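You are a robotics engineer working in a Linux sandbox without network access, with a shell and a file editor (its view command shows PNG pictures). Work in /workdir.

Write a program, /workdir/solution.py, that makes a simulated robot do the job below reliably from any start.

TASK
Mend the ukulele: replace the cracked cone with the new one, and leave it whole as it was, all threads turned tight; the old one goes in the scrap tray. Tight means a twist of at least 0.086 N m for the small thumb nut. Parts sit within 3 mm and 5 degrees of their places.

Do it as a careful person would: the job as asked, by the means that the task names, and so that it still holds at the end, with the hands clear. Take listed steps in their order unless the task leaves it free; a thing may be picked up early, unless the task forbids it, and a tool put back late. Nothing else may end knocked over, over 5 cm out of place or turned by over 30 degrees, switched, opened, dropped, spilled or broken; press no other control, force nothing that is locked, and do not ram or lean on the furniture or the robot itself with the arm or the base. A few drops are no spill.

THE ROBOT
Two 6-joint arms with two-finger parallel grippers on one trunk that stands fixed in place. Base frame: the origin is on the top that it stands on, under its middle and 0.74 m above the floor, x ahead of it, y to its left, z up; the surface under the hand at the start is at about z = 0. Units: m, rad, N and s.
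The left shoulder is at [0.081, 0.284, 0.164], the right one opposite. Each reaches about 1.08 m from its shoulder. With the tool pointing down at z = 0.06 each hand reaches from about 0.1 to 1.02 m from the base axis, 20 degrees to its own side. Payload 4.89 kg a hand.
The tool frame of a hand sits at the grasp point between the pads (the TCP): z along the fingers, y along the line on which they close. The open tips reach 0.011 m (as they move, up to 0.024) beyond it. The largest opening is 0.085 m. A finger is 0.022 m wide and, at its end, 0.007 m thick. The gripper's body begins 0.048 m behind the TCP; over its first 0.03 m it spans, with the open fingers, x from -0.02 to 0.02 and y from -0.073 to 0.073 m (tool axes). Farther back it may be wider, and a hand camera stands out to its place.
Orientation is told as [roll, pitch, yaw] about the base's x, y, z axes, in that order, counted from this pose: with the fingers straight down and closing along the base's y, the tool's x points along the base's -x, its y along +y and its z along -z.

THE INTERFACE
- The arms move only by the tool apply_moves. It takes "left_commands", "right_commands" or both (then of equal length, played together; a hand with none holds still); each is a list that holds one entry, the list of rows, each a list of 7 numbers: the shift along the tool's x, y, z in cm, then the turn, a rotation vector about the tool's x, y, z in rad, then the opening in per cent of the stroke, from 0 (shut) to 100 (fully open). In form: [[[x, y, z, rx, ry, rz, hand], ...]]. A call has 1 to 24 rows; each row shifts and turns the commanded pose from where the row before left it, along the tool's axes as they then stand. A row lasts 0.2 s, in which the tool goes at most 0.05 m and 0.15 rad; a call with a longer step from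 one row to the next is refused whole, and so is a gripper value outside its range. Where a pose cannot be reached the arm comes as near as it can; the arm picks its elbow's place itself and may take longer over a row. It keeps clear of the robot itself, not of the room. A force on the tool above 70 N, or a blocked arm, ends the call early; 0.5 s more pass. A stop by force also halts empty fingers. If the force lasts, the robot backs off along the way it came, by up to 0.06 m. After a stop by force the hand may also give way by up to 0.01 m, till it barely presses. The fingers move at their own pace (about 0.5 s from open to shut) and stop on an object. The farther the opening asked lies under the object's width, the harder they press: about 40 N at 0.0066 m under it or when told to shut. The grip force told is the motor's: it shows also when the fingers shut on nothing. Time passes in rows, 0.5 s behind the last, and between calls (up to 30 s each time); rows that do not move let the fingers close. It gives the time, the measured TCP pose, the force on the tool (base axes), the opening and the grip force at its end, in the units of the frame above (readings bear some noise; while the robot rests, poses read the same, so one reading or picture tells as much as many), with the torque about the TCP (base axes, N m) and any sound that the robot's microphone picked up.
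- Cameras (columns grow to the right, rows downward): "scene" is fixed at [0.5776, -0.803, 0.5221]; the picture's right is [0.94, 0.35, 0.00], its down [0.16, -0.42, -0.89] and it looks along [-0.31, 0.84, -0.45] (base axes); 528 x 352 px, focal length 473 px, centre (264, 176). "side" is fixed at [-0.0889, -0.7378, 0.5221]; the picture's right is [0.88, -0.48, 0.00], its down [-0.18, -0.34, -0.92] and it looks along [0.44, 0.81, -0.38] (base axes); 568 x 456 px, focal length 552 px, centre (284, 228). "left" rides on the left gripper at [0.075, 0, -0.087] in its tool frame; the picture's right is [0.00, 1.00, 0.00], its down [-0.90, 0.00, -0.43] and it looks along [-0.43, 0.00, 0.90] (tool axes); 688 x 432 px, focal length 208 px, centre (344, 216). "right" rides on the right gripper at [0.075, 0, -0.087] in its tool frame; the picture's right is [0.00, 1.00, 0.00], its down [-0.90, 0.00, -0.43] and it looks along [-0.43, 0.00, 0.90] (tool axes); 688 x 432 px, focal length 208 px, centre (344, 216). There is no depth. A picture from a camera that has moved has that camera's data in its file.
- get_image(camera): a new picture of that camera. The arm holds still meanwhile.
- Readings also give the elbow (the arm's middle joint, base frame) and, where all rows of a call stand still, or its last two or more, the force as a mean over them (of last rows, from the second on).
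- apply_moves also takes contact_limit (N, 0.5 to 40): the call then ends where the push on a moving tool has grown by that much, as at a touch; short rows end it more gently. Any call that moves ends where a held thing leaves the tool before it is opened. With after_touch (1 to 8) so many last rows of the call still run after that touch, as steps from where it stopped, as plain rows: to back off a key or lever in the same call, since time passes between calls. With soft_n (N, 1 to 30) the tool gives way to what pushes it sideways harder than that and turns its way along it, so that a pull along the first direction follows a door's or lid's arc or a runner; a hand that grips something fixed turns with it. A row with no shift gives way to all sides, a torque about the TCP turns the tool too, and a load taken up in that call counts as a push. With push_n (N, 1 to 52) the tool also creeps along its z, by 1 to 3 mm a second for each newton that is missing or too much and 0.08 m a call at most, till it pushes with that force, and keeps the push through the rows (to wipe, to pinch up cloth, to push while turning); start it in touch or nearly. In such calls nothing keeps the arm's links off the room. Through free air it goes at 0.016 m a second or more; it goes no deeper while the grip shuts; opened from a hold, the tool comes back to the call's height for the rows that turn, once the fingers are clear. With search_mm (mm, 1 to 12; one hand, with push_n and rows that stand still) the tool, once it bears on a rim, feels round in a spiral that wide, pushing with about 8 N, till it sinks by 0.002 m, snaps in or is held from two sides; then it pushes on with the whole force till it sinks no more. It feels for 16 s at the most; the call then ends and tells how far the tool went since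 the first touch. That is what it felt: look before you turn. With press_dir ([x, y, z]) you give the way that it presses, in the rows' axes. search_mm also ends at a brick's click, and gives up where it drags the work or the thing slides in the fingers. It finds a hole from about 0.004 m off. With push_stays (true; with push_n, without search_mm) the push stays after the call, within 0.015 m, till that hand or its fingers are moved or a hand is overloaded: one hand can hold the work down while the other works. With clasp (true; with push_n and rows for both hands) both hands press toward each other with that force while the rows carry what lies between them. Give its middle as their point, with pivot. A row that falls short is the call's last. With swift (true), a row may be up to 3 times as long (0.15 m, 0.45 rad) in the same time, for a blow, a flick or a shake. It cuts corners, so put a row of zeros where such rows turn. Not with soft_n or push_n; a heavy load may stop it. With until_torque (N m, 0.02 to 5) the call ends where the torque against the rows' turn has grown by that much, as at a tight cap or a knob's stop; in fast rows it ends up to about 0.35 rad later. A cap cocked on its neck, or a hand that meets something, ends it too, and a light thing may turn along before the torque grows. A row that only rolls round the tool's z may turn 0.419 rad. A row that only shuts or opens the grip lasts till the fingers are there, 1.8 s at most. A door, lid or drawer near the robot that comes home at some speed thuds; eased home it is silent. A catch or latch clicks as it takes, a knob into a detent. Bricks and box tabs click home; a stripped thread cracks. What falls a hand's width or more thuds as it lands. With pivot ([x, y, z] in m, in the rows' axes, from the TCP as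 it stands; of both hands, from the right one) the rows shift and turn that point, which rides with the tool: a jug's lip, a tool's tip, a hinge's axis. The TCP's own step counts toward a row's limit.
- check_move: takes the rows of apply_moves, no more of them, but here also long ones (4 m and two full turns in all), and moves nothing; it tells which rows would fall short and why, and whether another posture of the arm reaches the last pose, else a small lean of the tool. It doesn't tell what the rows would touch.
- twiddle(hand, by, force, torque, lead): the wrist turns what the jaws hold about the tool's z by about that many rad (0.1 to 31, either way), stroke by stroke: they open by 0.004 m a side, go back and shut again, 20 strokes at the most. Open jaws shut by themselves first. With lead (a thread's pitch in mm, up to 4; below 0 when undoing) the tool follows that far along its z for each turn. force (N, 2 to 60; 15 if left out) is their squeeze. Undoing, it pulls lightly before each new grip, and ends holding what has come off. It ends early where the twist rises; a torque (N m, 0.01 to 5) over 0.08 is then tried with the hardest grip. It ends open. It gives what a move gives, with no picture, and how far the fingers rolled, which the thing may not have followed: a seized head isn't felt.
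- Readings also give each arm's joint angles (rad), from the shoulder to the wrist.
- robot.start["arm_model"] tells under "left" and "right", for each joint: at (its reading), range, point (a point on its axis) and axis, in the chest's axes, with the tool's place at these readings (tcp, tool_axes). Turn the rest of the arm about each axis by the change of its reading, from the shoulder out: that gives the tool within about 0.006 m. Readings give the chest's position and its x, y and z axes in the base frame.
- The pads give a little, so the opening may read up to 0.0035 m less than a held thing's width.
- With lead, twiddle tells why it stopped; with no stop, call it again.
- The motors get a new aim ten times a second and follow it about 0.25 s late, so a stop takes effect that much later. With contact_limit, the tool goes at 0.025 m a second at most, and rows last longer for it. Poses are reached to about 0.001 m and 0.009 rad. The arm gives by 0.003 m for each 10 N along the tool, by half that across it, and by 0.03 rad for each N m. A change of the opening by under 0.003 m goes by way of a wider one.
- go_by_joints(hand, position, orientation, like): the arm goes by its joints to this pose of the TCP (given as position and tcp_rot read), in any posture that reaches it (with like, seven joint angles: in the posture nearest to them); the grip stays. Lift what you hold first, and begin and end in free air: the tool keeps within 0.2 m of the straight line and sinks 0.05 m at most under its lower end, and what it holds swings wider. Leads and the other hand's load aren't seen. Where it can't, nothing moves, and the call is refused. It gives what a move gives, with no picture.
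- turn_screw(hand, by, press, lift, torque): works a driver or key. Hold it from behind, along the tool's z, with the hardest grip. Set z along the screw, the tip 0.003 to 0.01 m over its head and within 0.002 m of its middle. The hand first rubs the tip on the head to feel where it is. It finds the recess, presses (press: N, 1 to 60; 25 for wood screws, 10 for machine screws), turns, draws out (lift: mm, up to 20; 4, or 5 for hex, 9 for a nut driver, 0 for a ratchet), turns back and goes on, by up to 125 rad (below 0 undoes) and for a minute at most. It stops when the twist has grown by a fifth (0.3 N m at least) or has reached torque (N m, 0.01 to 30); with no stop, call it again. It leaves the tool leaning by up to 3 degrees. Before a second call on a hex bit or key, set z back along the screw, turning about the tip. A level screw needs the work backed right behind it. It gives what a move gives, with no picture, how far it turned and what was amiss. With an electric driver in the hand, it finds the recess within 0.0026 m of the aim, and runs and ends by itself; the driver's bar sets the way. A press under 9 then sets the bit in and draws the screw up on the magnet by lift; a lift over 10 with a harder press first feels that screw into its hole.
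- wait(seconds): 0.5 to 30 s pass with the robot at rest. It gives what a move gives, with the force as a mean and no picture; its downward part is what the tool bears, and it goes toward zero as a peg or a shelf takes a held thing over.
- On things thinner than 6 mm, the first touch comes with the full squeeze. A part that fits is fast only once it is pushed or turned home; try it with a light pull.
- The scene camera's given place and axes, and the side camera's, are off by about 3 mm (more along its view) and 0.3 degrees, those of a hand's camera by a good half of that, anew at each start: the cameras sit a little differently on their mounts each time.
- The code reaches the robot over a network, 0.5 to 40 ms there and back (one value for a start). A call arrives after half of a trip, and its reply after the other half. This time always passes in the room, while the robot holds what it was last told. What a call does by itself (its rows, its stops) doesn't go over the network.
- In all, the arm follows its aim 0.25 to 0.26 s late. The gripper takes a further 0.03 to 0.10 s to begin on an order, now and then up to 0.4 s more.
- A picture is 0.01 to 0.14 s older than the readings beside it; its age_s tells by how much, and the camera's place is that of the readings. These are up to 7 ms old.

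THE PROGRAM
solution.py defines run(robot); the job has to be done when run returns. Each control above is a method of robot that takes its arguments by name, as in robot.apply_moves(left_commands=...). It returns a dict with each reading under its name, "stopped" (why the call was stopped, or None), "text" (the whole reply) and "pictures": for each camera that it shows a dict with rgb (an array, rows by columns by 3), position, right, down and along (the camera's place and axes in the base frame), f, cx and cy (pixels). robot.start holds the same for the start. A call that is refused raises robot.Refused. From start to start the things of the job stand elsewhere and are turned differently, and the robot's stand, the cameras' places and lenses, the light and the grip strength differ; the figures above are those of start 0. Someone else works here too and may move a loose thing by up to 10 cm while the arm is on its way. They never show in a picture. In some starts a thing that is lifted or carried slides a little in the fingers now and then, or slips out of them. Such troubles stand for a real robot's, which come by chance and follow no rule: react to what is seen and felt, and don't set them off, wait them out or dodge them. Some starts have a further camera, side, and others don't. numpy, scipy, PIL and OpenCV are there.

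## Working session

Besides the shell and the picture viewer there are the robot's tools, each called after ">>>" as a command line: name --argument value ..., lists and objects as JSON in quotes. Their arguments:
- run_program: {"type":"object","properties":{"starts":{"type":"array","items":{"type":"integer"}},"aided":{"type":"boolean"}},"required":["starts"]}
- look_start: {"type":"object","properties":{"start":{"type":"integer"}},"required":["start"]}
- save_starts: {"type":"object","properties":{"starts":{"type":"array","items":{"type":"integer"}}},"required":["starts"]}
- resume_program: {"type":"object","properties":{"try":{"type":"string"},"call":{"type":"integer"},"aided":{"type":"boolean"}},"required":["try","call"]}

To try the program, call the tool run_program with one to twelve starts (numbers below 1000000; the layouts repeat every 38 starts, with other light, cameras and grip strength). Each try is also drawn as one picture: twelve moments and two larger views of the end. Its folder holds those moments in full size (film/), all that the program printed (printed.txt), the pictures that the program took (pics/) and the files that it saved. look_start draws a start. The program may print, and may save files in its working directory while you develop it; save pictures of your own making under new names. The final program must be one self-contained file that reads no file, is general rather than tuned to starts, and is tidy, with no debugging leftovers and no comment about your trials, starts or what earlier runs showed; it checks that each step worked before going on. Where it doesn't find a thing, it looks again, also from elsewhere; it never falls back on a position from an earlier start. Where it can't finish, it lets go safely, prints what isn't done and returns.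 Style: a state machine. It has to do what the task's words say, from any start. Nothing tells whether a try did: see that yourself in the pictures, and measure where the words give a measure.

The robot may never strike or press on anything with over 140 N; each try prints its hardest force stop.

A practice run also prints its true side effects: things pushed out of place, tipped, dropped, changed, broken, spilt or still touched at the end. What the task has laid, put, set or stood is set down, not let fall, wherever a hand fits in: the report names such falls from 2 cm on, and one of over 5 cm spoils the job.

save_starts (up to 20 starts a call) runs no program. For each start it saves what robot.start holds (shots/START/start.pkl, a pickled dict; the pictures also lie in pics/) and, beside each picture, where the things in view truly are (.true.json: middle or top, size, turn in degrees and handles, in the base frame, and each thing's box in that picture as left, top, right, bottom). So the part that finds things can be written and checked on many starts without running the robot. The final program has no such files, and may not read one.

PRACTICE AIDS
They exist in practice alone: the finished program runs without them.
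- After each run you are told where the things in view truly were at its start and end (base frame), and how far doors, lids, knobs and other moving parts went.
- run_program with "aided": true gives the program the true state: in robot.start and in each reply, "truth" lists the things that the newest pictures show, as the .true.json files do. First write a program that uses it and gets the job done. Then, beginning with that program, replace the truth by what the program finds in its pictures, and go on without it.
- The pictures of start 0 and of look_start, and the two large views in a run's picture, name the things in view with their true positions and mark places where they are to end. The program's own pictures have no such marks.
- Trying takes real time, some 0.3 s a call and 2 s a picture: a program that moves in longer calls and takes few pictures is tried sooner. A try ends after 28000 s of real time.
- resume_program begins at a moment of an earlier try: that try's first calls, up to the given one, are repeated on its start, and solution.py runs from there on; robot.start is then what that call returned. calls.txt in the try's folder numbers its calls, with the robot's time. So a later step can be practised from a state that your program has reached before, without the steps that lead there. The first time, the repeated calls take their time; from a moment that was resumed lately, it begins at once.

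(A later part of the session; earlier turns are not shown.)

```bash
cd /workdir; cat dev/src/c_shapes.py dev/src/d_arm.py dev/src/e_parts.py
```

```text
# ---------------------------------------------------------------- the things (mm)

# The ukulele's frame lies on its top, over the middle of the well, with the neck toward -y.
TOP_HEIGHT = 73 * MM
BODY_RADII = [      # the edge of the painted top round (0, -50), from the tail on, every 3 degrees
    156.9, 157.0, 157.2, 157.6, 158.1, 158.6, 159.1, 159.6, 159.8, 159.9, 159.5, 158.7, 157.4,
    155.5, 153.3, 150.7, 147.7, 144.3, 140.6, 136.6, 132.3, 127.8, 123.0, 118.1, 113.1, 108.0,
    102.9, 97.9, 93.4, 89.5, 86.3, 83.7, 81.7, 80.3, 79.4, 79.0, 79.0, 79.5, 80.6, 82.4, 84.8,
    88.6, 93.9, 101.1, 110.0, 119.4, 128.2, 135.5, 141.4, 146.4, 150.4, 153.2, 155.2, 156.4,
    157.3, 157.6, 157.6, 157.5, 157.3, 157.1, 157.0]


def body_outline():
    radii = np.array(BODY_RADII + BODY_RADII[-2:0:-1])
    turn = np.radians(3 * np.arange(len(radii)))
    return np.stack([-radii * np.sin(turn), radii * np.cos(turn) - 50, np.full(len(radii), -0.25)], 1)


def plate_holes():
    """The four fields of sound holes in the cover plate."""
    return [ring(2.3, 2.0, radius * math.cos(turn), radius * math.sin(turn), count=6)
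            for radius, count in ((40, 3), (50, 4), (60, 5), (69, 4))
            for quarter in range(4)
            for turn in (quarter + 0.5) * PI / 2 + (np.arange(count) - (count - 1) / 2) * 9.6 / radius]


def oblong(half_x, half_y, z):
    return np.array([(half_x, -half_y, z), (half_x, half_y, z), (-half_x, half_y, z), (-half_x, -half_y, z)], float)


class RidgedCone(Shape):
    """A cone may have the colour of what lies round it, so it is told by the run of its ridges."""

    def __init__(self):
        super().__init__(Lines("change", ring(74, 1, count=64)), Lines("change", ring(20, 27), ring(10.5, 27)))
        self.ridges = Lines("light", *(ring(radius, (74 - radius) * 0.39, count=25) for radius in range(26, 73, 5)))

    def contrast(self, view, poses, band=None):
        pixels = view.project(apply_each(poses, self.ridges.points))
        ahead = view.project(apply_each(poses, self.ridges.points + 0.1 * MM * self.ridges.tangents))
        along = unit(ahead - pixels)
        grain = view.sample("grain", pixels)
        agree = (grain[..., 0] * (along[..., 1] ** 2 - along[..., 0] ** 2)
                 - grain[..., 1] * 2 * along[..., 0] * along[..., 1])
        seen = view.sample("seen", pixels)
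        return 1.25 * (seen * agree).sum(1) / np.maximum(seen.sum(1), seen.shape[1] * 0.6)

    def scores(self, view, poses, slack=1.25):
        return (super().scores(view, poses, slack) + self.contrast(view, np.asarray(poses))) / 2


BODY = Shape(Lines("blue", body_outline()), plan=body_outline())
TRAY = Shape(Solids("red", block((-89, 89), (-89, 89), (0, 35))), plan=oblong(90, 90, 25))
BRIGHT_CONE = Shape(Solids("grey", np.vstack([drum(74, 0, 1.9, count=64), ring(20, 27)])), plan=ring(74, 2))
CONE = RidgedCone()
PLATE = Shape(Lines("grey", ring(92, 2, count=72)), Lines("dark", *plate_holes()))
NUT = Shape(Solids("brass", drum(8.7, 6, 14.8), drum(5.8, 0, 6)), Bores(ring(2.3, 14.8, count=24)))
FALLEN_NUT = Shape(NUT.groups[0], Solids("change", drum(8.9, 6, 14.9), drum(5.9, 0, 6)),
                   Bores(ring(2.3, 14.8, count=8), weight=0.4))
TAILPIECE = Shape(Solids("brass", block((-17, 17), (-25, 25), (0, 3)), block((-17, 17), (-25, -18), (0, 11.4))),
                  Bores(ring(2.4, 3, count=12), ring(2.1, 3, y=19, count=12), weight=0.5))
BISCUIT = Shape(Solids("dark", drum(20, 6, 13.5)), Solids("light", block((-17.8, 17.8), (-2, 2), (13.5, 21.5))))


# ---------------------------------------------------------------- room and bulk

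def spaced(start, end, step=1.0):
    return np.linspace(start, end, math.ceil(np.linalg.norm(np.subtract(end, start)) / step) + 1)


def lathed(*profile):
    """Points on the surface that a profile of radii and heights sweeps round z."""
    return np.vstack([ring(radius, z, count=math.ceil(2 * PI * radius) + 1)
                      for start, end in zip(profile, profile[1:]) for radius, z in spaced(start, end)])


def slab(xs, ys, zs, step=1.0):
    return block(spaced(*xs, step), spaced(*ys, step), spaced(*zs, step))


def hand_bulk(gap):
    """Points on the fingers, the gripper, the camera and the wrist."""
    sections = finger_sections(gap)
    cuts = np.vstack([spaced(lower, upper, 9.0) for lower, upper in zip(sections, sections[1:])])
    half = np.vstack([block(np.linspace(-wide, wide, 5), (near, far), [z]) for wide, near, far, z in cuts])
    camera = slab((-97, -27), (-25, 25), (72, 72), 14.0)
    wrist = [ring(48, z, count=10) for z in (110, 170, 230)]
    return np.vstack([half, half * [1, -1, 1], camera, *wrist]) * MM


class Relief:
    """A map of how high the things on the table reach."""

    CELL = 1.5 * MM
    CORNER = np.array([-0.15, -0.55])

    def __init__(self, heights=None):
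        self.heights = np.zeros((640, 800), np.float32) if heights is None else heights

    def _cells(self, points):
        cells = np.round((points[..., :2] - self.CORNER) / self.CELL).astype(np.int32)
        return np.clip(cells, 0, np.array(self.heights.shape, np.int32) - 1)

    def paint(self, pose, outline):
        """Sets the height within a level outline that is given in mm."""
        corners = apply(pose, outline * MM)
        cv2.fillPoly(self.heights, [self._cells(corners)[:, ::-1].copy()], float(corners[0, 2]))

    def add(self, points):
        np.maximum.at(self.heights, tuple(self._cells(points).T), points[:, 2].astype(np.float32))

    def grown(self, reach):
        """The same map with everything wider by this much, or narrower if that is below 0."""
        size = 2 * round(abs(reach) / self.CELL) + 1
        disc = cv2.getStructuringElement(cv2.MORPH_ELLIPSE, (size, size))
        return Relief((cv2.dilate if reach > 0 else cv2.erode)(self.heights, disc))

    def under(self, points):
        cells = self._cells(points)
        return self.heights[cells[..., 0], cells[..., 1]]

    def clearance(self, poses, bulk):
        """For each pose of a thing, by how much it could sink before it touches."""
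        lots = (apply_each(lot, bulk) for lot in np.array_split(poses, len(poses) * len(bulk) // 500000 + 1))
        return np.concatenate([(points[..., 2] - self.under(points)).min(axis=1) for points in lots])


def bare_relief(body, tray):
    """The table with the ukulele's body in its cradle, the scrap tray and the leaflet."""
    relief = Relief()
    sunk = -TOP_HEIGHT / MM
    relief.paint(body @ frame_mm(y=-60), oblong(120, 187, sunk + 6))
    for x, y in block((-89, 89), (100, -86, -205), [0])[:, :2]:
        relief.paint(body, ring(11, sunk + 45, x, y))
    relief.paint(body, (body_outline() + [0, 50, 0]) * [1.025, 1.02, 0] - [0, 50, 0])
    relief.paint(body, ring(75.5, -28, count=72))
    relief.paint(body @ frame_mm(y=-380), oblong(25, 244, 7))
    for x, y, top in ((0, 84, 14), (0, 103, 8), (66, -52, 11), (-66, -52, 11)):
        relief.paint(body, ring(2.2, top, x, y))
    if tray is not None:
        relief.paint(tray, oblong(91, 91, 35))
        relief.paint(tray, oblong(85, 85, 4))
    # The leaflet leans away behind the ukulele, on the right of the tray.
    end = (body[1, 3] + 0.17 if tray is None else tray[1, 3] - 0.115) / MM
    for rise in range(10, 280, 10):
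        front = body[0, 3] / MM + 134 + rise * 0.6
        relief.paint(frame_mm(front + 300, end - 500), oblong(300, 500, rise))
    return relief


# ---------------------------------------------------------------- the arms

HIGH = 0.40     # a height of the hand that clears everything on the table


class Trouble(Exception):
    """A step did not work out; it may be tried again."""


class Arm:
    """One arm with its gripper and its hand camera."""

    STROKE = 0.085
    REST_ROUTES = {     # bearing from the arm's foot, distance from it, height and yaw of the hand
        "left": [(-0.7, 0.34, 0.62, -0.3), (-1.2, 0.29, 0.66, -0.8), (-1.7, 0.28, 0.66, -1.2)],
        "right": [(-0.2, 0.36, 0.60, 0.0), (-0.85, 0.28, 0.66, -1.3)],
    }

    def __init__(self, robot, side):
        self.robot, self.side = robot, side
        self.read(robot.start)
        self.opening = self.STROKE
        self.mid_yaw = -0.9 if side == "left" else 0.9      # the middle of the wrist's range
        self.easy_yaw = 0.0 if side == "left" else PI / 2   # the yaw at which it likes to work
        self.resting = False
        self.calibrated = False
        self.hurried = False        # whether the last move was fast enough to leave a sway
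        self.foot = np.add(robot.start["chest position"], robot.start["arm_model"][side]["point"][0])[:2]
        picture = robot.start["pictures"][side]
        camera = np.eye(4)
        camera[:3] = np.stack([picture[key] for key in ("right", "down", "along", "position")], axis=1)
        self.mount = inverse(self.pose) @ camera

    def read(self, reply):
        roll, pitch, yaw = reply[self.side + "_tcp_rot"]
        joints = reply[self.side + "_joint angles"]
        wound = (joints[6] - joints[0]) * (1 if self.side == "left" else -1)
        self.values = np.array([*reply[self.side + "_position"], wound + wrap(yaw - wound), pitch, roll])
        self.pose = frame(*self.values)
        self.gap = reply[self.side + "_finger_gap"]
        return reply

    def look(self):
        if self.hurried:
            self._stand()
        picture = self.robot.get_image(camera=self.side)["pictures"][self.side]
        return View(picture, self.pose, self.mount, self.gap)

    def values_of(self, pose):
        """A pose's x, y, z, yaw, pitch and roll, with the wrist wound the way that has room."""
        yaw, pitch, roll = angles_of(pose)
        about = self.values[3] if abs(wrap(yaw - self.values[3])) < 0.4 else self.mid_yaw
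        return np.array([*place_of(pose), about + wrap(yaw - about), pitch, roll])

    def _row(self, start, end):
        change = inverse(start) @ end
        turn = Rotation.from_matrix(change[:3, :3]).as_rotvec()
        row = [*(place_of(change) * TOOL_AXES * 100), *(turn * TOOL_AXES), self.opening / self.STROKE * 100]
        return [float(value) for value in row]

    def _rows(self, way, step, turn=0.14):
        """Even rows from where the hand is through the given values."""
        way = np.vstack([self.values, way])
        legs = np.diff(way, axis=0)
        lengths = np.maximum(np.linalg.norm(legs[:, :3], axis=1) / step, abs(legs[:, 3:]).sum(1) / turn)
        run = np.cumsum([0.0, *(lengths + 1e-9)])
        marks = np.linspace(0, run[-1], math.ceil(run[-1]) + 1)
        poses = frames(np.stack([np.interp(marks, run, column) for column in way.T], axis=1))
        return [self._row(first, second) for first, second in zip(poses, poses[1:])]

    def _play(self, rows, **options):
        """Runs the rows. Tells whether a touch that was asked for ended them."""
        self.hurried = np.linalg.norm(rows[-1][:3]) > 0.6 or np.linalg.norm(rows[-1][3:6]) > 0.03
        for first in range(0, len(rows), 24):
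            commands = {self.side + "_commands": [rows[first:first + 24]]}
            stopped = self.read(self.robot.apply_moves(**commands, **options))["stopped"]
            if stopped and "left the tool" in stopped:
                raise Trouble("the part left the fingers")
            if stopped and not options:
                raise Trouble("the arm was stopped on its way")
            if stopped:
                return True
        return False

    def _stand(self, count=1, **options):
        return self._play([self._row(self.pose, self.pose)] * count, **options)

    def misses(self, target):
        """The distance and the angle by which the hand is off a pose."""
        change = inverse(target) @ self.pose
        return np.linalg.norm(place_of(change)), Rotation.from_matrix(change[:3, :3]).magnitude()

    def reaches(self, target):
        """Whether the arm can get to a pose by way of a point over it."""
        rows = self._rows([self.values_of(raised(target, 0.05)), self.values_of(target)], 0.1, 0.45)
        return not any("fall short" in key for key in self.robot.check_move(**{self.side + "_commands": [rows]}))

    def follow(self, way, step, **options):
        """Goes through the given values, and makes sure that it has come to the last."""
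        if self._play(self._rows(way, step), **options):
            raise Trouble(f"something is in the way of the {self.side} hand")
        distance, angle = self.misses(frame(*way[-1]))
        if distance > 0.012 or angle > 0.08:
            raise Trouble(f"the {self.side} arm cannot get there")

    def move(self, target, step=0.04, **options):
        self.follow([self.values_of(target)], step, **options)

    def settle(self, target, within=0.35 * MM):
        """Works off the small error that friction leaves after a move."""
        for _ in range(10):
            distance, angle = self.misses(target)
            if apart(self.pose, target) < within and distance < 3 * within and angle < 20 * within:
                break
            share = 1.0 if distance > 2 * MM else 0.7
            self._play(self._rows([self.values + share * (self.values_of(target) - self.values)], 0.02))

    def feel_to(self, target, force=3.0, step=MM):
        """Goes slowly toward a pose. Tells whether it touched something."""
        return self._play(self._rows([self.values_of(target)], step), contact_limit=force)

    def back_off(self, distance):
        self.move(self.pose @ frame(z=distance), 0.01)

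    def wriggle(self, width_mm):
        """Presses a held part lightly and feels round for the hole or stud under it."""
        self._stand(2, push_n=5, search_mm=width_mm)

    def open_to(self, width):
        width = min(width, self.STROKE)
        if width != self.opening:
            self.opening = width
            self._stand()

    def shut(self):
        self.opening = 0.0
        self._stand(2)

    def twiddle(self, turn, force, torque):
        """Turns a nut at a steady height, tightening if turn is above 0. Gives why it stopped and how far it went."""
        reply = self.read(self.robot.twiddle(hand=self.side, by=turn, force=force, torque=torque,
                                             lead=math.copysign(0.05, turn)))
        stopped = reply["stopped"] or ""
        self.opening = 0.0 if "come off" in stopped else self.gap
        return stopped, abs(reply.get("fingers rolled", 0.0))

    def rise_to(self, height, step=0.04):
        if self.pose[2, 3] < height - 2 * MM:
            self.move(raised(self.pose, height - self.pose[2, 3]), step)

    def _rest_route(self):
        return [frame(*(self.foot + far * np.array([math.cos(bearing), math.sin(bearing)])), height, yaw)
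                for bearing, far, height, yaw in self.REST_ROUTES[self.side]]

    def rest(self):
        """Folds the arm up, out of the other one's way."""
        if not self.resting:
            self.rise_to(HIGH)
            for pose in self._rest_route():
                self.move(pose)
            self.resting = True

    def wake(self, over):
        """Brings the hand high over a place."""
        if self.resting:
            for pose in self._rest_route()[-2::-1]:
                self.move(pose)
            self.resting = False
        self.rise_to(HIGH)
        self.move(frame(over[0], over[1], HIGH))


# ---------------------------------------------------------------- the parts

TIGHTENING_TORQUE = 0.2     # N m; well over what counts as tight
LEANS = (-0.68, 0.9)        # how far the hand may lean: with its camera down, and with it up
ELBOW_ROOM = 12 * MM        # by which the fingers open wider than what they take


class Part:
    """A piece of the ukulele and what is known of it. Lengths are given in mm."""

    def __init__(self, name, shape, bulk, seat, grasp, width, headroom,
                 period=None, shelf=None, search=0, pinches=()):
        self.name, self.shape = name, shape
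        self.bulk = np.random.default_rng(0).permutation(bulk) * MM
        self.seat = frame_mm(*seat)                 # its place in the ukulele's frame
        self.shelf = shelf and frame_mm(*shelf)     # where it waits on the ukulele's top, if it is small
        self.grasp = frame_mm(*grasp)               # the hand's pose in its own frame
        self.width = width * MM                     # between the pads
        self.headroom = headroom * MM               # the lift that frees it from its seat
        self.period = period                        # the turn after which it is the same; None if round
        self.search = search                        # how far to feel round for its seat
        self.pinches = pinches                      # other holds: width, way of closing, points between the pads
        self.entry = self.seat                      # where it comes to bear when it is put in
        self.pose = None                            # where it was last
        self.held = None                            # its pose in the hand's frame
        self.astray = False                         # whether it may have fallen or tipped since
        self.done = False                           # whether the present stage is through with it

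    @property
    def small(self):
        return self.shelf is not None

    def freedom(self, spread_mm):
        return LEVEL * spread_mm * [1, 1, 1, self.period is not None, 1, 1]

    def stands_at(self, place, within, turn=PI):
        """Whether it was last seen upright at this place, and turned the same way."""
        off = wrap(angles_of(self.pose)[0] - angles_of(place)[0], self.period) if self.period else 0.0
        return (apart(self.pose, place) < within and abs(self.pose[2, 3] - place[2, 3]) < 2.5 * MM
                and tilt_of(self.pose) < 0.05 and abs(off) <= turn)

    def true_grips(self, pose, yaw):
        """The hand's poses from which it can be put straight into the ukulele."""
        if self.period is None:
            turns = yaw - angles_of(pose)[0] + np.arange(24) * PI / 12
        else:
            turns = (0.0, PI)
        return np.array([pose @ self.grasp @ frame(yaw=turn) for turn in turns])

    def pinch_grips(self, pinch, chance):
        """Random poses of the hand that squeeze it across, however it lies, and how well each covers it."""
        width, closing, contacts = pinch[0] * MM, pinch[1], pinch[2] * MM
        count, reach = 12000, finger_reach(width)
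        up = unit(np.column_stack([chance.uniform(-1.3, 1.3, (count, 2)), np.ones(count)])) @ self.pose[:3, :3]
        across = unit(np.cross([0, 0, 1], up)) if closing is None else np.tile(closing, (count, 1))
        across = across * chance.choice([-1, 1], (count, 1))
        up = unit(up - (up * across).sum(1, keepdims=True) * across)
        along = np.cross(across, up)
        grips = np.tile(np.eye(4), (count, 1, 1))
        grips[:, :3, :3] = np.stack([along, across, up], axis=2)
        grips[:, :3, 3] = (chance.choice(contacts, count) + along * chance.uniform(-9, 9, (count, 1)) * MM
                           + up * (reach - chance.uniform(1, 9, (count, 1)) * MM))
        touch = apply_each(inverse(grips), contacts)
        covered = ((abs(touch[..., 0]) < 9.5 * MM) & (touch[..., 2] > MM - reach)).sum(1)
        x, y, z = np.moveaxis(apply_each(inverse(grips), self.bulk[:250]), 2, 0)
        fouled = ((abs(x) < 12 * MM) & (abs(y) > width / 2 + MM) & (z > -reach)).any(1)
        keep = (covered >= 4) & ~fouled & (tilt_of(self.pose @ grips) < LEANS[1])
        return grips[keep], covered[keep]

    def righting(self, helds):
        """For ways of holding it: the hand's pitch that stands it up best, and the tilt that is left.

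        Where it would only fall back, the hand stays straight.
        """
        x, z = helds[..., 0, 2], helds[..., 2, 2]
        pitches = np.clip(-np.arctan2(x, z), *LEANS)
        left = np.arccos(np.clip(z * np.cos(pitches) - x * np.sin(pitches), -1, 1))
        return np.where(left < 1.4, pitches, 0.0), np.minimum(left, 1.4)


class Nut(Part):
    """A thumb nut. The heights of its grips are those of the TCP over its foot."""

    TURNS = 30      # the least turn, in rad, from the start of its thread to its seat

    def __init__(self, name, seat, shelf, carrying, turning):
        bulk = lathed((3.5, 0), (6, 0), (6, 6), (9, 6), (9, 15), (3.5, 15))
        super().__init__(name, NUT, bulk, seat, (0, 0, carrying), 18, headroom=6, shelf=shelf, search=2.5,
                         pinches=[(18, None, spaced((0, 0, 6.5), (0, 0, 14.5))), (15, [0, 0, 1], ring(3, 7.5, count=8))])
        self.entry = raised(self.seat, 4 * MM)
        self.turning = frame_mm(z=turning)
        self.threaded = True
        self.turned = 0.0


def ukulele_parts():
    nuts = [Nut("near nut", (-66, -52, 2), (-60, -108), 27.3, 27.3),
            Nut("tail nut", (0, 84, 5), (-36, -108), 30.0, 34.0),
            Nut("far nut", (66, -52, 2), (-12, -108), 27.3, 27.3)]
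    tailpiece = Part(
        "tailpiece", TAILPIECE, np.vstack([slab((-17, 17), (-25, 25), (0, 3)), slab((-17, 17), (-25, -18), (3, 11.4))]),
        (0, 84, 2), (0, -15, 23.3, -PI / 2), 34, headroom=14, period=2 * PI, shelf=(56, -150), search=3,
        pinches=[(34, [1, 0, 0], np.vstack([spaced((0, -24, 1.5), (0, 24, 1.5)), spaced((0, -21, 3), (0, -21, 11))])),
                 (50, [0, 1, 0], spaced((-16, 0, 1.5), (16, 0, 1.5))),
                 (3, [0, 0, 1], slab((-14, 14), (-6, 22), (1.5, 1.5), 3.5))])
    strap = [slab(xs, (-8, 8), zs) for xs, zs in (((-50, 50), (27, 27)), ((-50, -50), (2, 27)), ((50, 50), (2, 27)))]
    plate = Part("cover plate", PLATE, np.vstack([lathed((24, 2), (92, 2), (92, 0), (88, 0)), *strap]),
                 (0, 0, 0), (0, 0, 42.3), 16, headroom=17, period=2 * PI, search=3)
    biscuit = Part(
        "biscuit bridge", BISCUIT,
        np.vstack([lathed((0, 0), (10, 0), (10, 6), (20, 6), (20, 13.5), (0, 13.5)), slab((-18, 18), (-2, 2), (14, 22))]),
        (0, 0, -7), (0, 0, 39.2), 4, headroom=9, period=PI, shelf=(24, -104), search=3,
        pinches=[(40, None, spaced((0, 0, 6.5), (0, 0, 13))), (4, [0, 1, 0], spaced((-17, 0, 19), (17, 0, 19))),
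                 (7.5, [0, 0, 1], ring(17, 9.75, count=72))])
    cone = lathed((74, 0), (74, 2), (20, 21), (20, 27), (10.5, 27), (10.5, 21), (0, 21))
    old_cone, new_cone = (Part(name, CONE, cone, (0, 0, -28), (0, 0, 43.6), 40, headroom=31)
                          for name in ("cracked cone", "new cone"))
    return nuts, tailpiece, plate, biscuit, old_cone, new_cone
```

```bash
cd /workdir; cat dev/src/f_bench.py
```

```text
# ---------------------------------------------------------------- finding things

class Bench:
    """Moves the hands about over the table and finds the things on it."""

    AHEAD = (0.35, 0.0)     # the middle of the work space
    VANTAGES = [(0.38, 0.02), (0.36, 0.30), (0.52, 0.30), (0.34, -0.16)]

    def __init__(self, robot):
        self.left, self.right = Arm(robot, "left"), Arm(robot, "right")
        self.arm = None             # the arm at work
        self.load = None            # the part in its hand
        self.body = None            # the ukulele's pose
        self.tray = None
        self.margin = 8 * MM        # by which a load clears what it passes over
        self.chance = np.random.default_rng(0)
        self.nuts, self.tailpiece, self.plate, self.biscuit, self.old_cone, self.new_cone = ukulele_parts()
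        self.parts = [*self.nuts, self.tailpiece, self.plate, self.biscuit, self.old_cone, self.new_cone]

    # ---- moving about

    def use(self, arm):
        if self.arm is not arm:
            other = self.right if arm is self.left else self.left
            arm.rise_to(HIGH)
            other.rest()
            arm.wake(self.AHEAD if self.body is None else place_of(self.body))
            self.arm = arm
        if not arm.calibrated:
            self.calibrate()

    def use_arm_for(self, pose):
        """The left arm does the work, except close by its own foot."""
        self.use(self.right if np.linalg.norm(place_of(pose)[:2] - self.left.foot) < 0.275 else self.left)

    def relief(self, without=None):
        relief = bare_relief(self.body, self.tray)
        for part in self.parts:
            if part.pose is not None and part is not without and part is not self.load:
                relief.add(apply(part.pose, part.bulk))
        return relief

    def way_to(self, target):
        """Values for the hand that lead over everything to a point over the target.

        An empty hand takes the shortest way, a load the one on which it is lowest over flat ground.
        """
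        arm, part, relief = self.arm, self.load, self.relief()
        bulk = apply(part.held, part.bulk) if part else np.zeros((0, 3))
        hand = hand_bulk(arm.gap)
        margin = self.margin if part else 20 * MM
        roof = Relief(np.maximum(relief.grown(0.7 * margin).heights, 37 * MM))
        start, end = arm.values, arm.values_of(target)
        share = np.linspace(0, 1, 40)[:, None]
        aside = np.array([start[1] - end[1], end[0] - start[0], 0, 0, 0, 0]) * share * (1 - share)
        bends = sorted(np.linspace(-2, 2, 9), key=abs)
        ways = [start + share * (end - start) + aside * (first + share * (second - first))
                for first in bends for second in bends]

        def lifted(way, points):
            room = roof.clearance(frames(way), points)
            heights = way[:, 2] + np.maximum(margin - minimum_filter1d(room, 3), 0)
            heights = np.minimum(np.maximum.accumulate(heights), np.maximum.accumulate(heights[::-1])[::-1])
            return np.column_stack([way[:, :2], heights, way[:, 3:]])

        floor = relief.grown(-20 * MM)
        coarse = np.vstack([thinned(hand, 200), bulk[:300]])
        foot = -bulk[:, 2].min() if part else 0.0

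        def cost(way):
            way = lifted(way, coarse)
            if part:
                fall = way[1:, 2] - foot - floor.under(way[1:]) + 5 * MM
                return np.linalg.norm(np.diff(way[:, :2], axis=0), axis=1) @ fall ** 2
            return np.linalg.norm(np.diff(np.vstack([start, way, end])[:, :3], axis=0), axis=1).sum()

        return lifted(min(ways, key=cost), np.vstack([hand, bulk]))

    def go_to(self, target):
        """Takes the empty hand to a pose from above."""
        arm = self.arm
        if apart(arm.pose, target) > 12 * MM or arm.misses(target)[1] > 0.2:
            way = self.way_to(target)
            arm.rise_to(way[0, 2], 0.02)
            arm.follow(way, 0.025)
        arm.move(target, 5 * MM, contact_limit=6)

    def overviews(self):
        """Pictures from where the left hand's camera looks straight down on much of the table."""
        for x, y in self.VANTAGES:
            self.left.open_to(Arm.STROKE)
            self.left.rise_to(0.35)
            self.left.move(frame(x, y, 0.35, 0.0, 0.44))
            yield self.left.look()

    def views_round(self, place, height):
        """Pictures of a place from four sides, with the hand at least this high over it."""
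        self.use_arm_for(frame(*place))
        arm, views = self.arm, []
        arm.open_to(Arm.STROKE)
        roof = self.relief().grown(10 * MM)
        for turn in (-0.75, -0.25, 0.25, 0.75):
            hand = frame(*place[:2], max(place[2] + height, TOP_HEIGHT + 0.05), arm.mid_yaw + turn * PI)
            hand = raised(hand, max(0.0, 15 * MM - roof.clearance(hand[None], hand_bulk(Arm.STROKE))[0]))
            if arm.reaches(hand):
                self.go_to(hand)
                views.append(arm.look())
        return views

    # ---- the ukulele, the tray and the table

    def find_body(self):
        for view in self.overviews():
            for guess in BODY.spots(view, place_of(view.hand), 0.35, TOP_HEIGHT, np.arange(48) * PI / 24, 2):
                pose, score = BODY.find_near([view], guess, LEVEL * 9)
                if score > 0.45:
                    return pose
        raise Trouble("the ukulele was not found")

    def calibrate(self):
        arm, views = self.arm, []
        body = self.find_body() if self.body is None else self.body
        arm.open_to(Arm.STROKE)
        for x, y, z, yaw, pitch in ((20, 0, 100, 0, 0.5), (10, 80, 67, 0, 0), (10, -110, 67, 0, 0),
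                                    (0, -120, 67, -PI / 2, 0), (0, -50, 107, PI / 2, 0.35), (0, 40, 67, PI / 2, 0)):
            arm.move(frame(*place_of(body @ frame_mm(x, y, z)), yaw, pitch))
            views.append(arm.look())
        mount, body, score = calibrate(views, BODY, BODY.find_near(views[:1], body, LEVEL * 9)[0], arm.mount)
        if score < 0.45:
            raise Trouble("the hand camera could not be calibrated")
        arm.mount, arm.calibrated = mount, True
        self.note_body(body)

    def note_body(self, body):
        """Notes where the ukulele lies. The parts on it move with it."""
        for part in self.parts:
            if self.body is None and part is not self.new_cone:
                part.pose = body @ part.seat
            elif part.pose is not None and self.on_body(part.pose):
                part.pose = body @ inverse(self.body) @ part.pose
        self.body = body

    def on_body(self, pose):
        x, y, _ = place_of(inverse(self.body) @ pose) / MM
        return cv2.pointPolygonTest(body_outline()[:, :2].astype(np.float32), (x, y), False) > 0

    def past_load(self, view):
        return view.without(apply(view.hand @ self.load.held, self.load.shape.points)) if self.load else view

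    def follow_body(self, view):
        """The ukulele lies loose in its cradle, so it is measured anew before each step."""
        view = self.past_load(view)
        for spread in (4, 12):
            pose, score = BODY.find_near([view], self.body, LEVEL * spread * [1, 1, 1, 0.5, 1, 1])
            if score > 0.45:
                return self.note_body(pose)
        if self.load:
            raise Trouble("the ukulele is not where it was")
        self.use(self.left)
        self.note_body(self.find_body())
        raise Trouble("the ukulele has been moved")

    def find_tray(self, views):
        for view in views:
            for guess in TRAY.spots(view, place_of(view.hand), 0.45, 0.0, np.arange(12) * PI / 24, 2):
                pose, score = TRAY.find_near([view], guess, LEVEL * 8)
                if score > 0.45:
                    return pose
        raise Trouble("the scrap tray was not found")

    def spot_new_cone(self):
        """Where the new cone lies flat on the table, or None."""
        self.use(self.left)
        taken = [part.pose for part in (self.plate, self.old_cone)]
        for view in self.overviews():
            fits = [BRIGHT_CONE.find_near([view], guess, self.new_cone.freedom(8))
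                    for guess in BRIGHT_CONE.spots(view, place_of(view.hand), 0.45, 0.0, [0.0], 5)
                    if guess[1, 3] > self.body[1, 3] and all(apart(guess, other) > 0.1 for other in taken)]
            pose, score = max(fits, key=lambda fit: fit[1], default=(None, 0.0))
            if score > 0.55:
                return pose
        return None

    def clear_of_foot(self, part, pose):
        """The nearest pose at which a part can be lifted past the left arm's shoulder."""
        away = place_of(pose)[:2] - self.left.foot
        return frame(*unit(away) * max(0.0, part.shape.size + 0.125 - np.linalg.norm(away))) @ pose

    def free_place(self, radius):
        """A bare place on the table, on the left of the ukulele, that the left hand reaches."""
        self.use(self.left)
        nearest = place_of(self.body)[:2] + [0.0, 0.23]
        grid = grid_round(nearest, 0.5, 5 * MM)
        reach = np.linalg.norm(grid - self.left.foot, axis=2)
        kept = np.linalg.norm(grid - place_of(self.clear_of_foot(self.new_cone, self.new_cone.pose))[:2], axis=2)
        bare = np.zeros(grid.shape[:2], np.uint8)
        for number, view in enumerate(self.overviews()):
            bare |= view.flatten("wood", grid, 0.0) * view.flatten("seen", grid, 0.0) > 0.5
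            whole = cv2.morphologyEx(bare, cv2.MORPH_CLOSE, np.ones((3, 3)))
            room = np.minimum(cv2.distanceTransform(whole, cv2.DIST_L2, 5) * 5 * MM, kept - CONE.size) - radius
            merit = np.minimum(room, 0.04) - 0.06 * np.linalg.norm(grid - nearest, axis=2)
            merit[(room < 0.012) | (reach < 0.28) | (reach > 0.7) | (grid[..., 1] < nearest[1])] = -1
            if number >= 2 and merit.max() > -1:
                return frame(*grid[np.unravel_index(merit.argmax(), merit.shape)], 0.0, angles_of(self.body)[0])
        raise Trouble("there is no free place on the table")

    # ---- the parts

    def room_for(self, relief, hands, width):
        """By how much the hand clears the relief at these poses, from open till shut on this width."""
        sunk = finger_reach(width) - finger_reach(width + ELBOW_ROOM)
        return relief.clearance(hands, hand_bulk(width + ELBOW_ROOM) - [0, 0, sunk])

    def true_grips(self, part, pose):
        """A part's true grips that have room, the handiest first."""
        arm = self.arm
        hands = part.true_grips(pose, arm.easy_yaw)
        room = self.room_for(self.relief(part), hands, part.width)
        yaws = np.array([angles_of(hand)[0] for hand in hands])
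        merit = np.minimum(room / MM, 0.0) - 0.5 * abs(wrap(yaws - arm.easy_yaw)) - 0.1 * abs(wrap(yaws - arm.mid_yaw))
        return [hands[at] for at in np.argsort(-merit) if room[at] > -2.5 * MM and tilt_of(hands[at]) < LEANS[1]]

    def inspect(self, part, least=0.6):
        """Looks at a part's place from close above. Gives its pose if it stands there."""
        self.use_arm_for(part.pose)
        hands = self.true_grips(part, part.pose) or [frame(*place_of(part.pose @ part.grasp), self.arm.easy_yaw)]
        self.arm.open_to(part.width + 0.03)
        self.go_to(raised(hands[0], max(0.032, part.headroom + 0.02)))
        view = self.arm.look()
        if self.on_body(part.pose):
            self.follow_body(view)
        pose, score = part.shape.find_near([view], part.pose, part.freedom(9), counts=13)
        return pose if score > least else None

    def likely_poses(self, part, views, centre, half):
        """The poses within a square at which a part may lie, by the pictures and by what bears it."""
        relief = self.relief(part)
        floor, roof = relief.grown(-3 * MM), relief.grown(3 * MM)
        bulk = np.vstack([part.bulk[:100], thinned(part.shape.points, 30)])
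        count = int(np.clip(80 * (half / part.shape.size) ** 2, 4000, 40000))
        values = np.zeros((count, 6))
        values[:, :2] = centre[:2] + self.chance.uniform(-half, half, (count, 2))
        values[:, 4:] = self.chance.normal(0, 0.25, (count, 2))
        poses = frames(values) @ frame(yaw=angles_of(self.body)[0])
        if part.small:
            poses[:, :3, :3] = Rotation.from_quat(self.chance.normal(size=(count, 4))).as_matrix()
        poses = poses @ inverse(part.shape.centre)
        poses[:, 2, 3] -= floor.clearance(poses, bulk)

        def doubt(some):
            sunk, afloat = -floor.clearance(some, bulk), roof.clearance(some, bulk)
            return 0.3 * ramp(sunk, 1.5 * MM, 5 * MM + 0.1 * part.shape.size) + 0.15 * ramp(afloat, MM, 5 * MM)

        return part.shape.hunt(views, poses, doubt, part.small), doubt

    def resolve(self, part, views, near):
        """The pose of a part that lies about here, however it lies, and its score."""
        shape = FALLEN_NUT if part in self.nuts else part.shape
        poses, doubt = self.likely_poses(part, views, near, 0.6 * shape.size + 5 * MM)
        spread = [3 * MM] * 3 + [0.15 * (part.period is not None), 0.15, 0.15]
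        fits = []
        for pose in shape.unlike(poses, 30 if part.small else 4, True):
            for again in (False, True):
                if again and part is self.plate:
                    pose = shape.scan(views, pose, [0, 0, 0, PI / 4, 0, 0], counts=91)
                pose, score = shape.fit(views, pose, spread, pose @ shape.centre)
            fits.append((pose, score - doubt(pose[None])[0]))
        pose, score = max(fits, key=lambda fit: fit[1], default=(None, 0.0))
        if pose is None or tilt_of(pose) > 2.5 * MM / shape.size + 0.03:
            return pose, score
        upright = frame(*place_of(pose @ shape.centre), angles_of(pose)[0]) @ inverse(shape.centre)
        levels = np.array([0.0, 4 * MM, TOP_HEIGHT, TOP_HEIGHT + 2 * MM, TOP_HEIGHT + part.seat[2, 3]])
        rises = levels - upright[2, 3]
        rise = rises[abs(rises).argmin()]
        level, level_score = part.shape.fit(views, raised(upright, rise * (abs(rise) < 3.5 * MM)), part.freedom(3))
        return (level, level_score) if level_score > score - 0.1 else (pose, score)

    def search(self, part):
        """Looks round the place where a part was last, then all over the table."""
        for half in (0.16, 0.4):
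            if half < 0.2:
                centre = place_of(part.pose)
                views = self.views_round(np.array([*centre[:2], TOP_HEIGHT]), 0.13)
            else:
                self.use(self.left)
                centre, views = place_of(self.body), list(self.overviews())
            if not views:
                continue
            for guess in part.shape.unlike(self.likely_poses(part, views, centre, half)[0], 3, False):
                last, part.pose = part.pose, guess
                near = place_of(guess @ part.shape.centre)
                close = self.views_round(near, 0.05 + 0.5 * part.shape.size)
                pose, score = self.resolve(part, close, near) if len(close) > 1 else (None, 0.0)
                if score > 0.45:
                    return pose
                part.pose = last
        raise Trouble(f"the {part.name} was not found")

    def find(self, part):
        """Finds a part: standing where it was left, else wherever it has got to."""
        pose = None if part.astray or tilt_of(part.pose) > 0.01 else self.inspect(part)
        if pose is None and part is self.new_cone and not part.astray and not self.on_body(part.pose):
            moved = self.spot_new_cone()
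            if moved is not None:
                part.pose = moved
                pose = self.inspect(part)
        part.pose = self.search(part) if pose is None else pose
        part.astray = False
```

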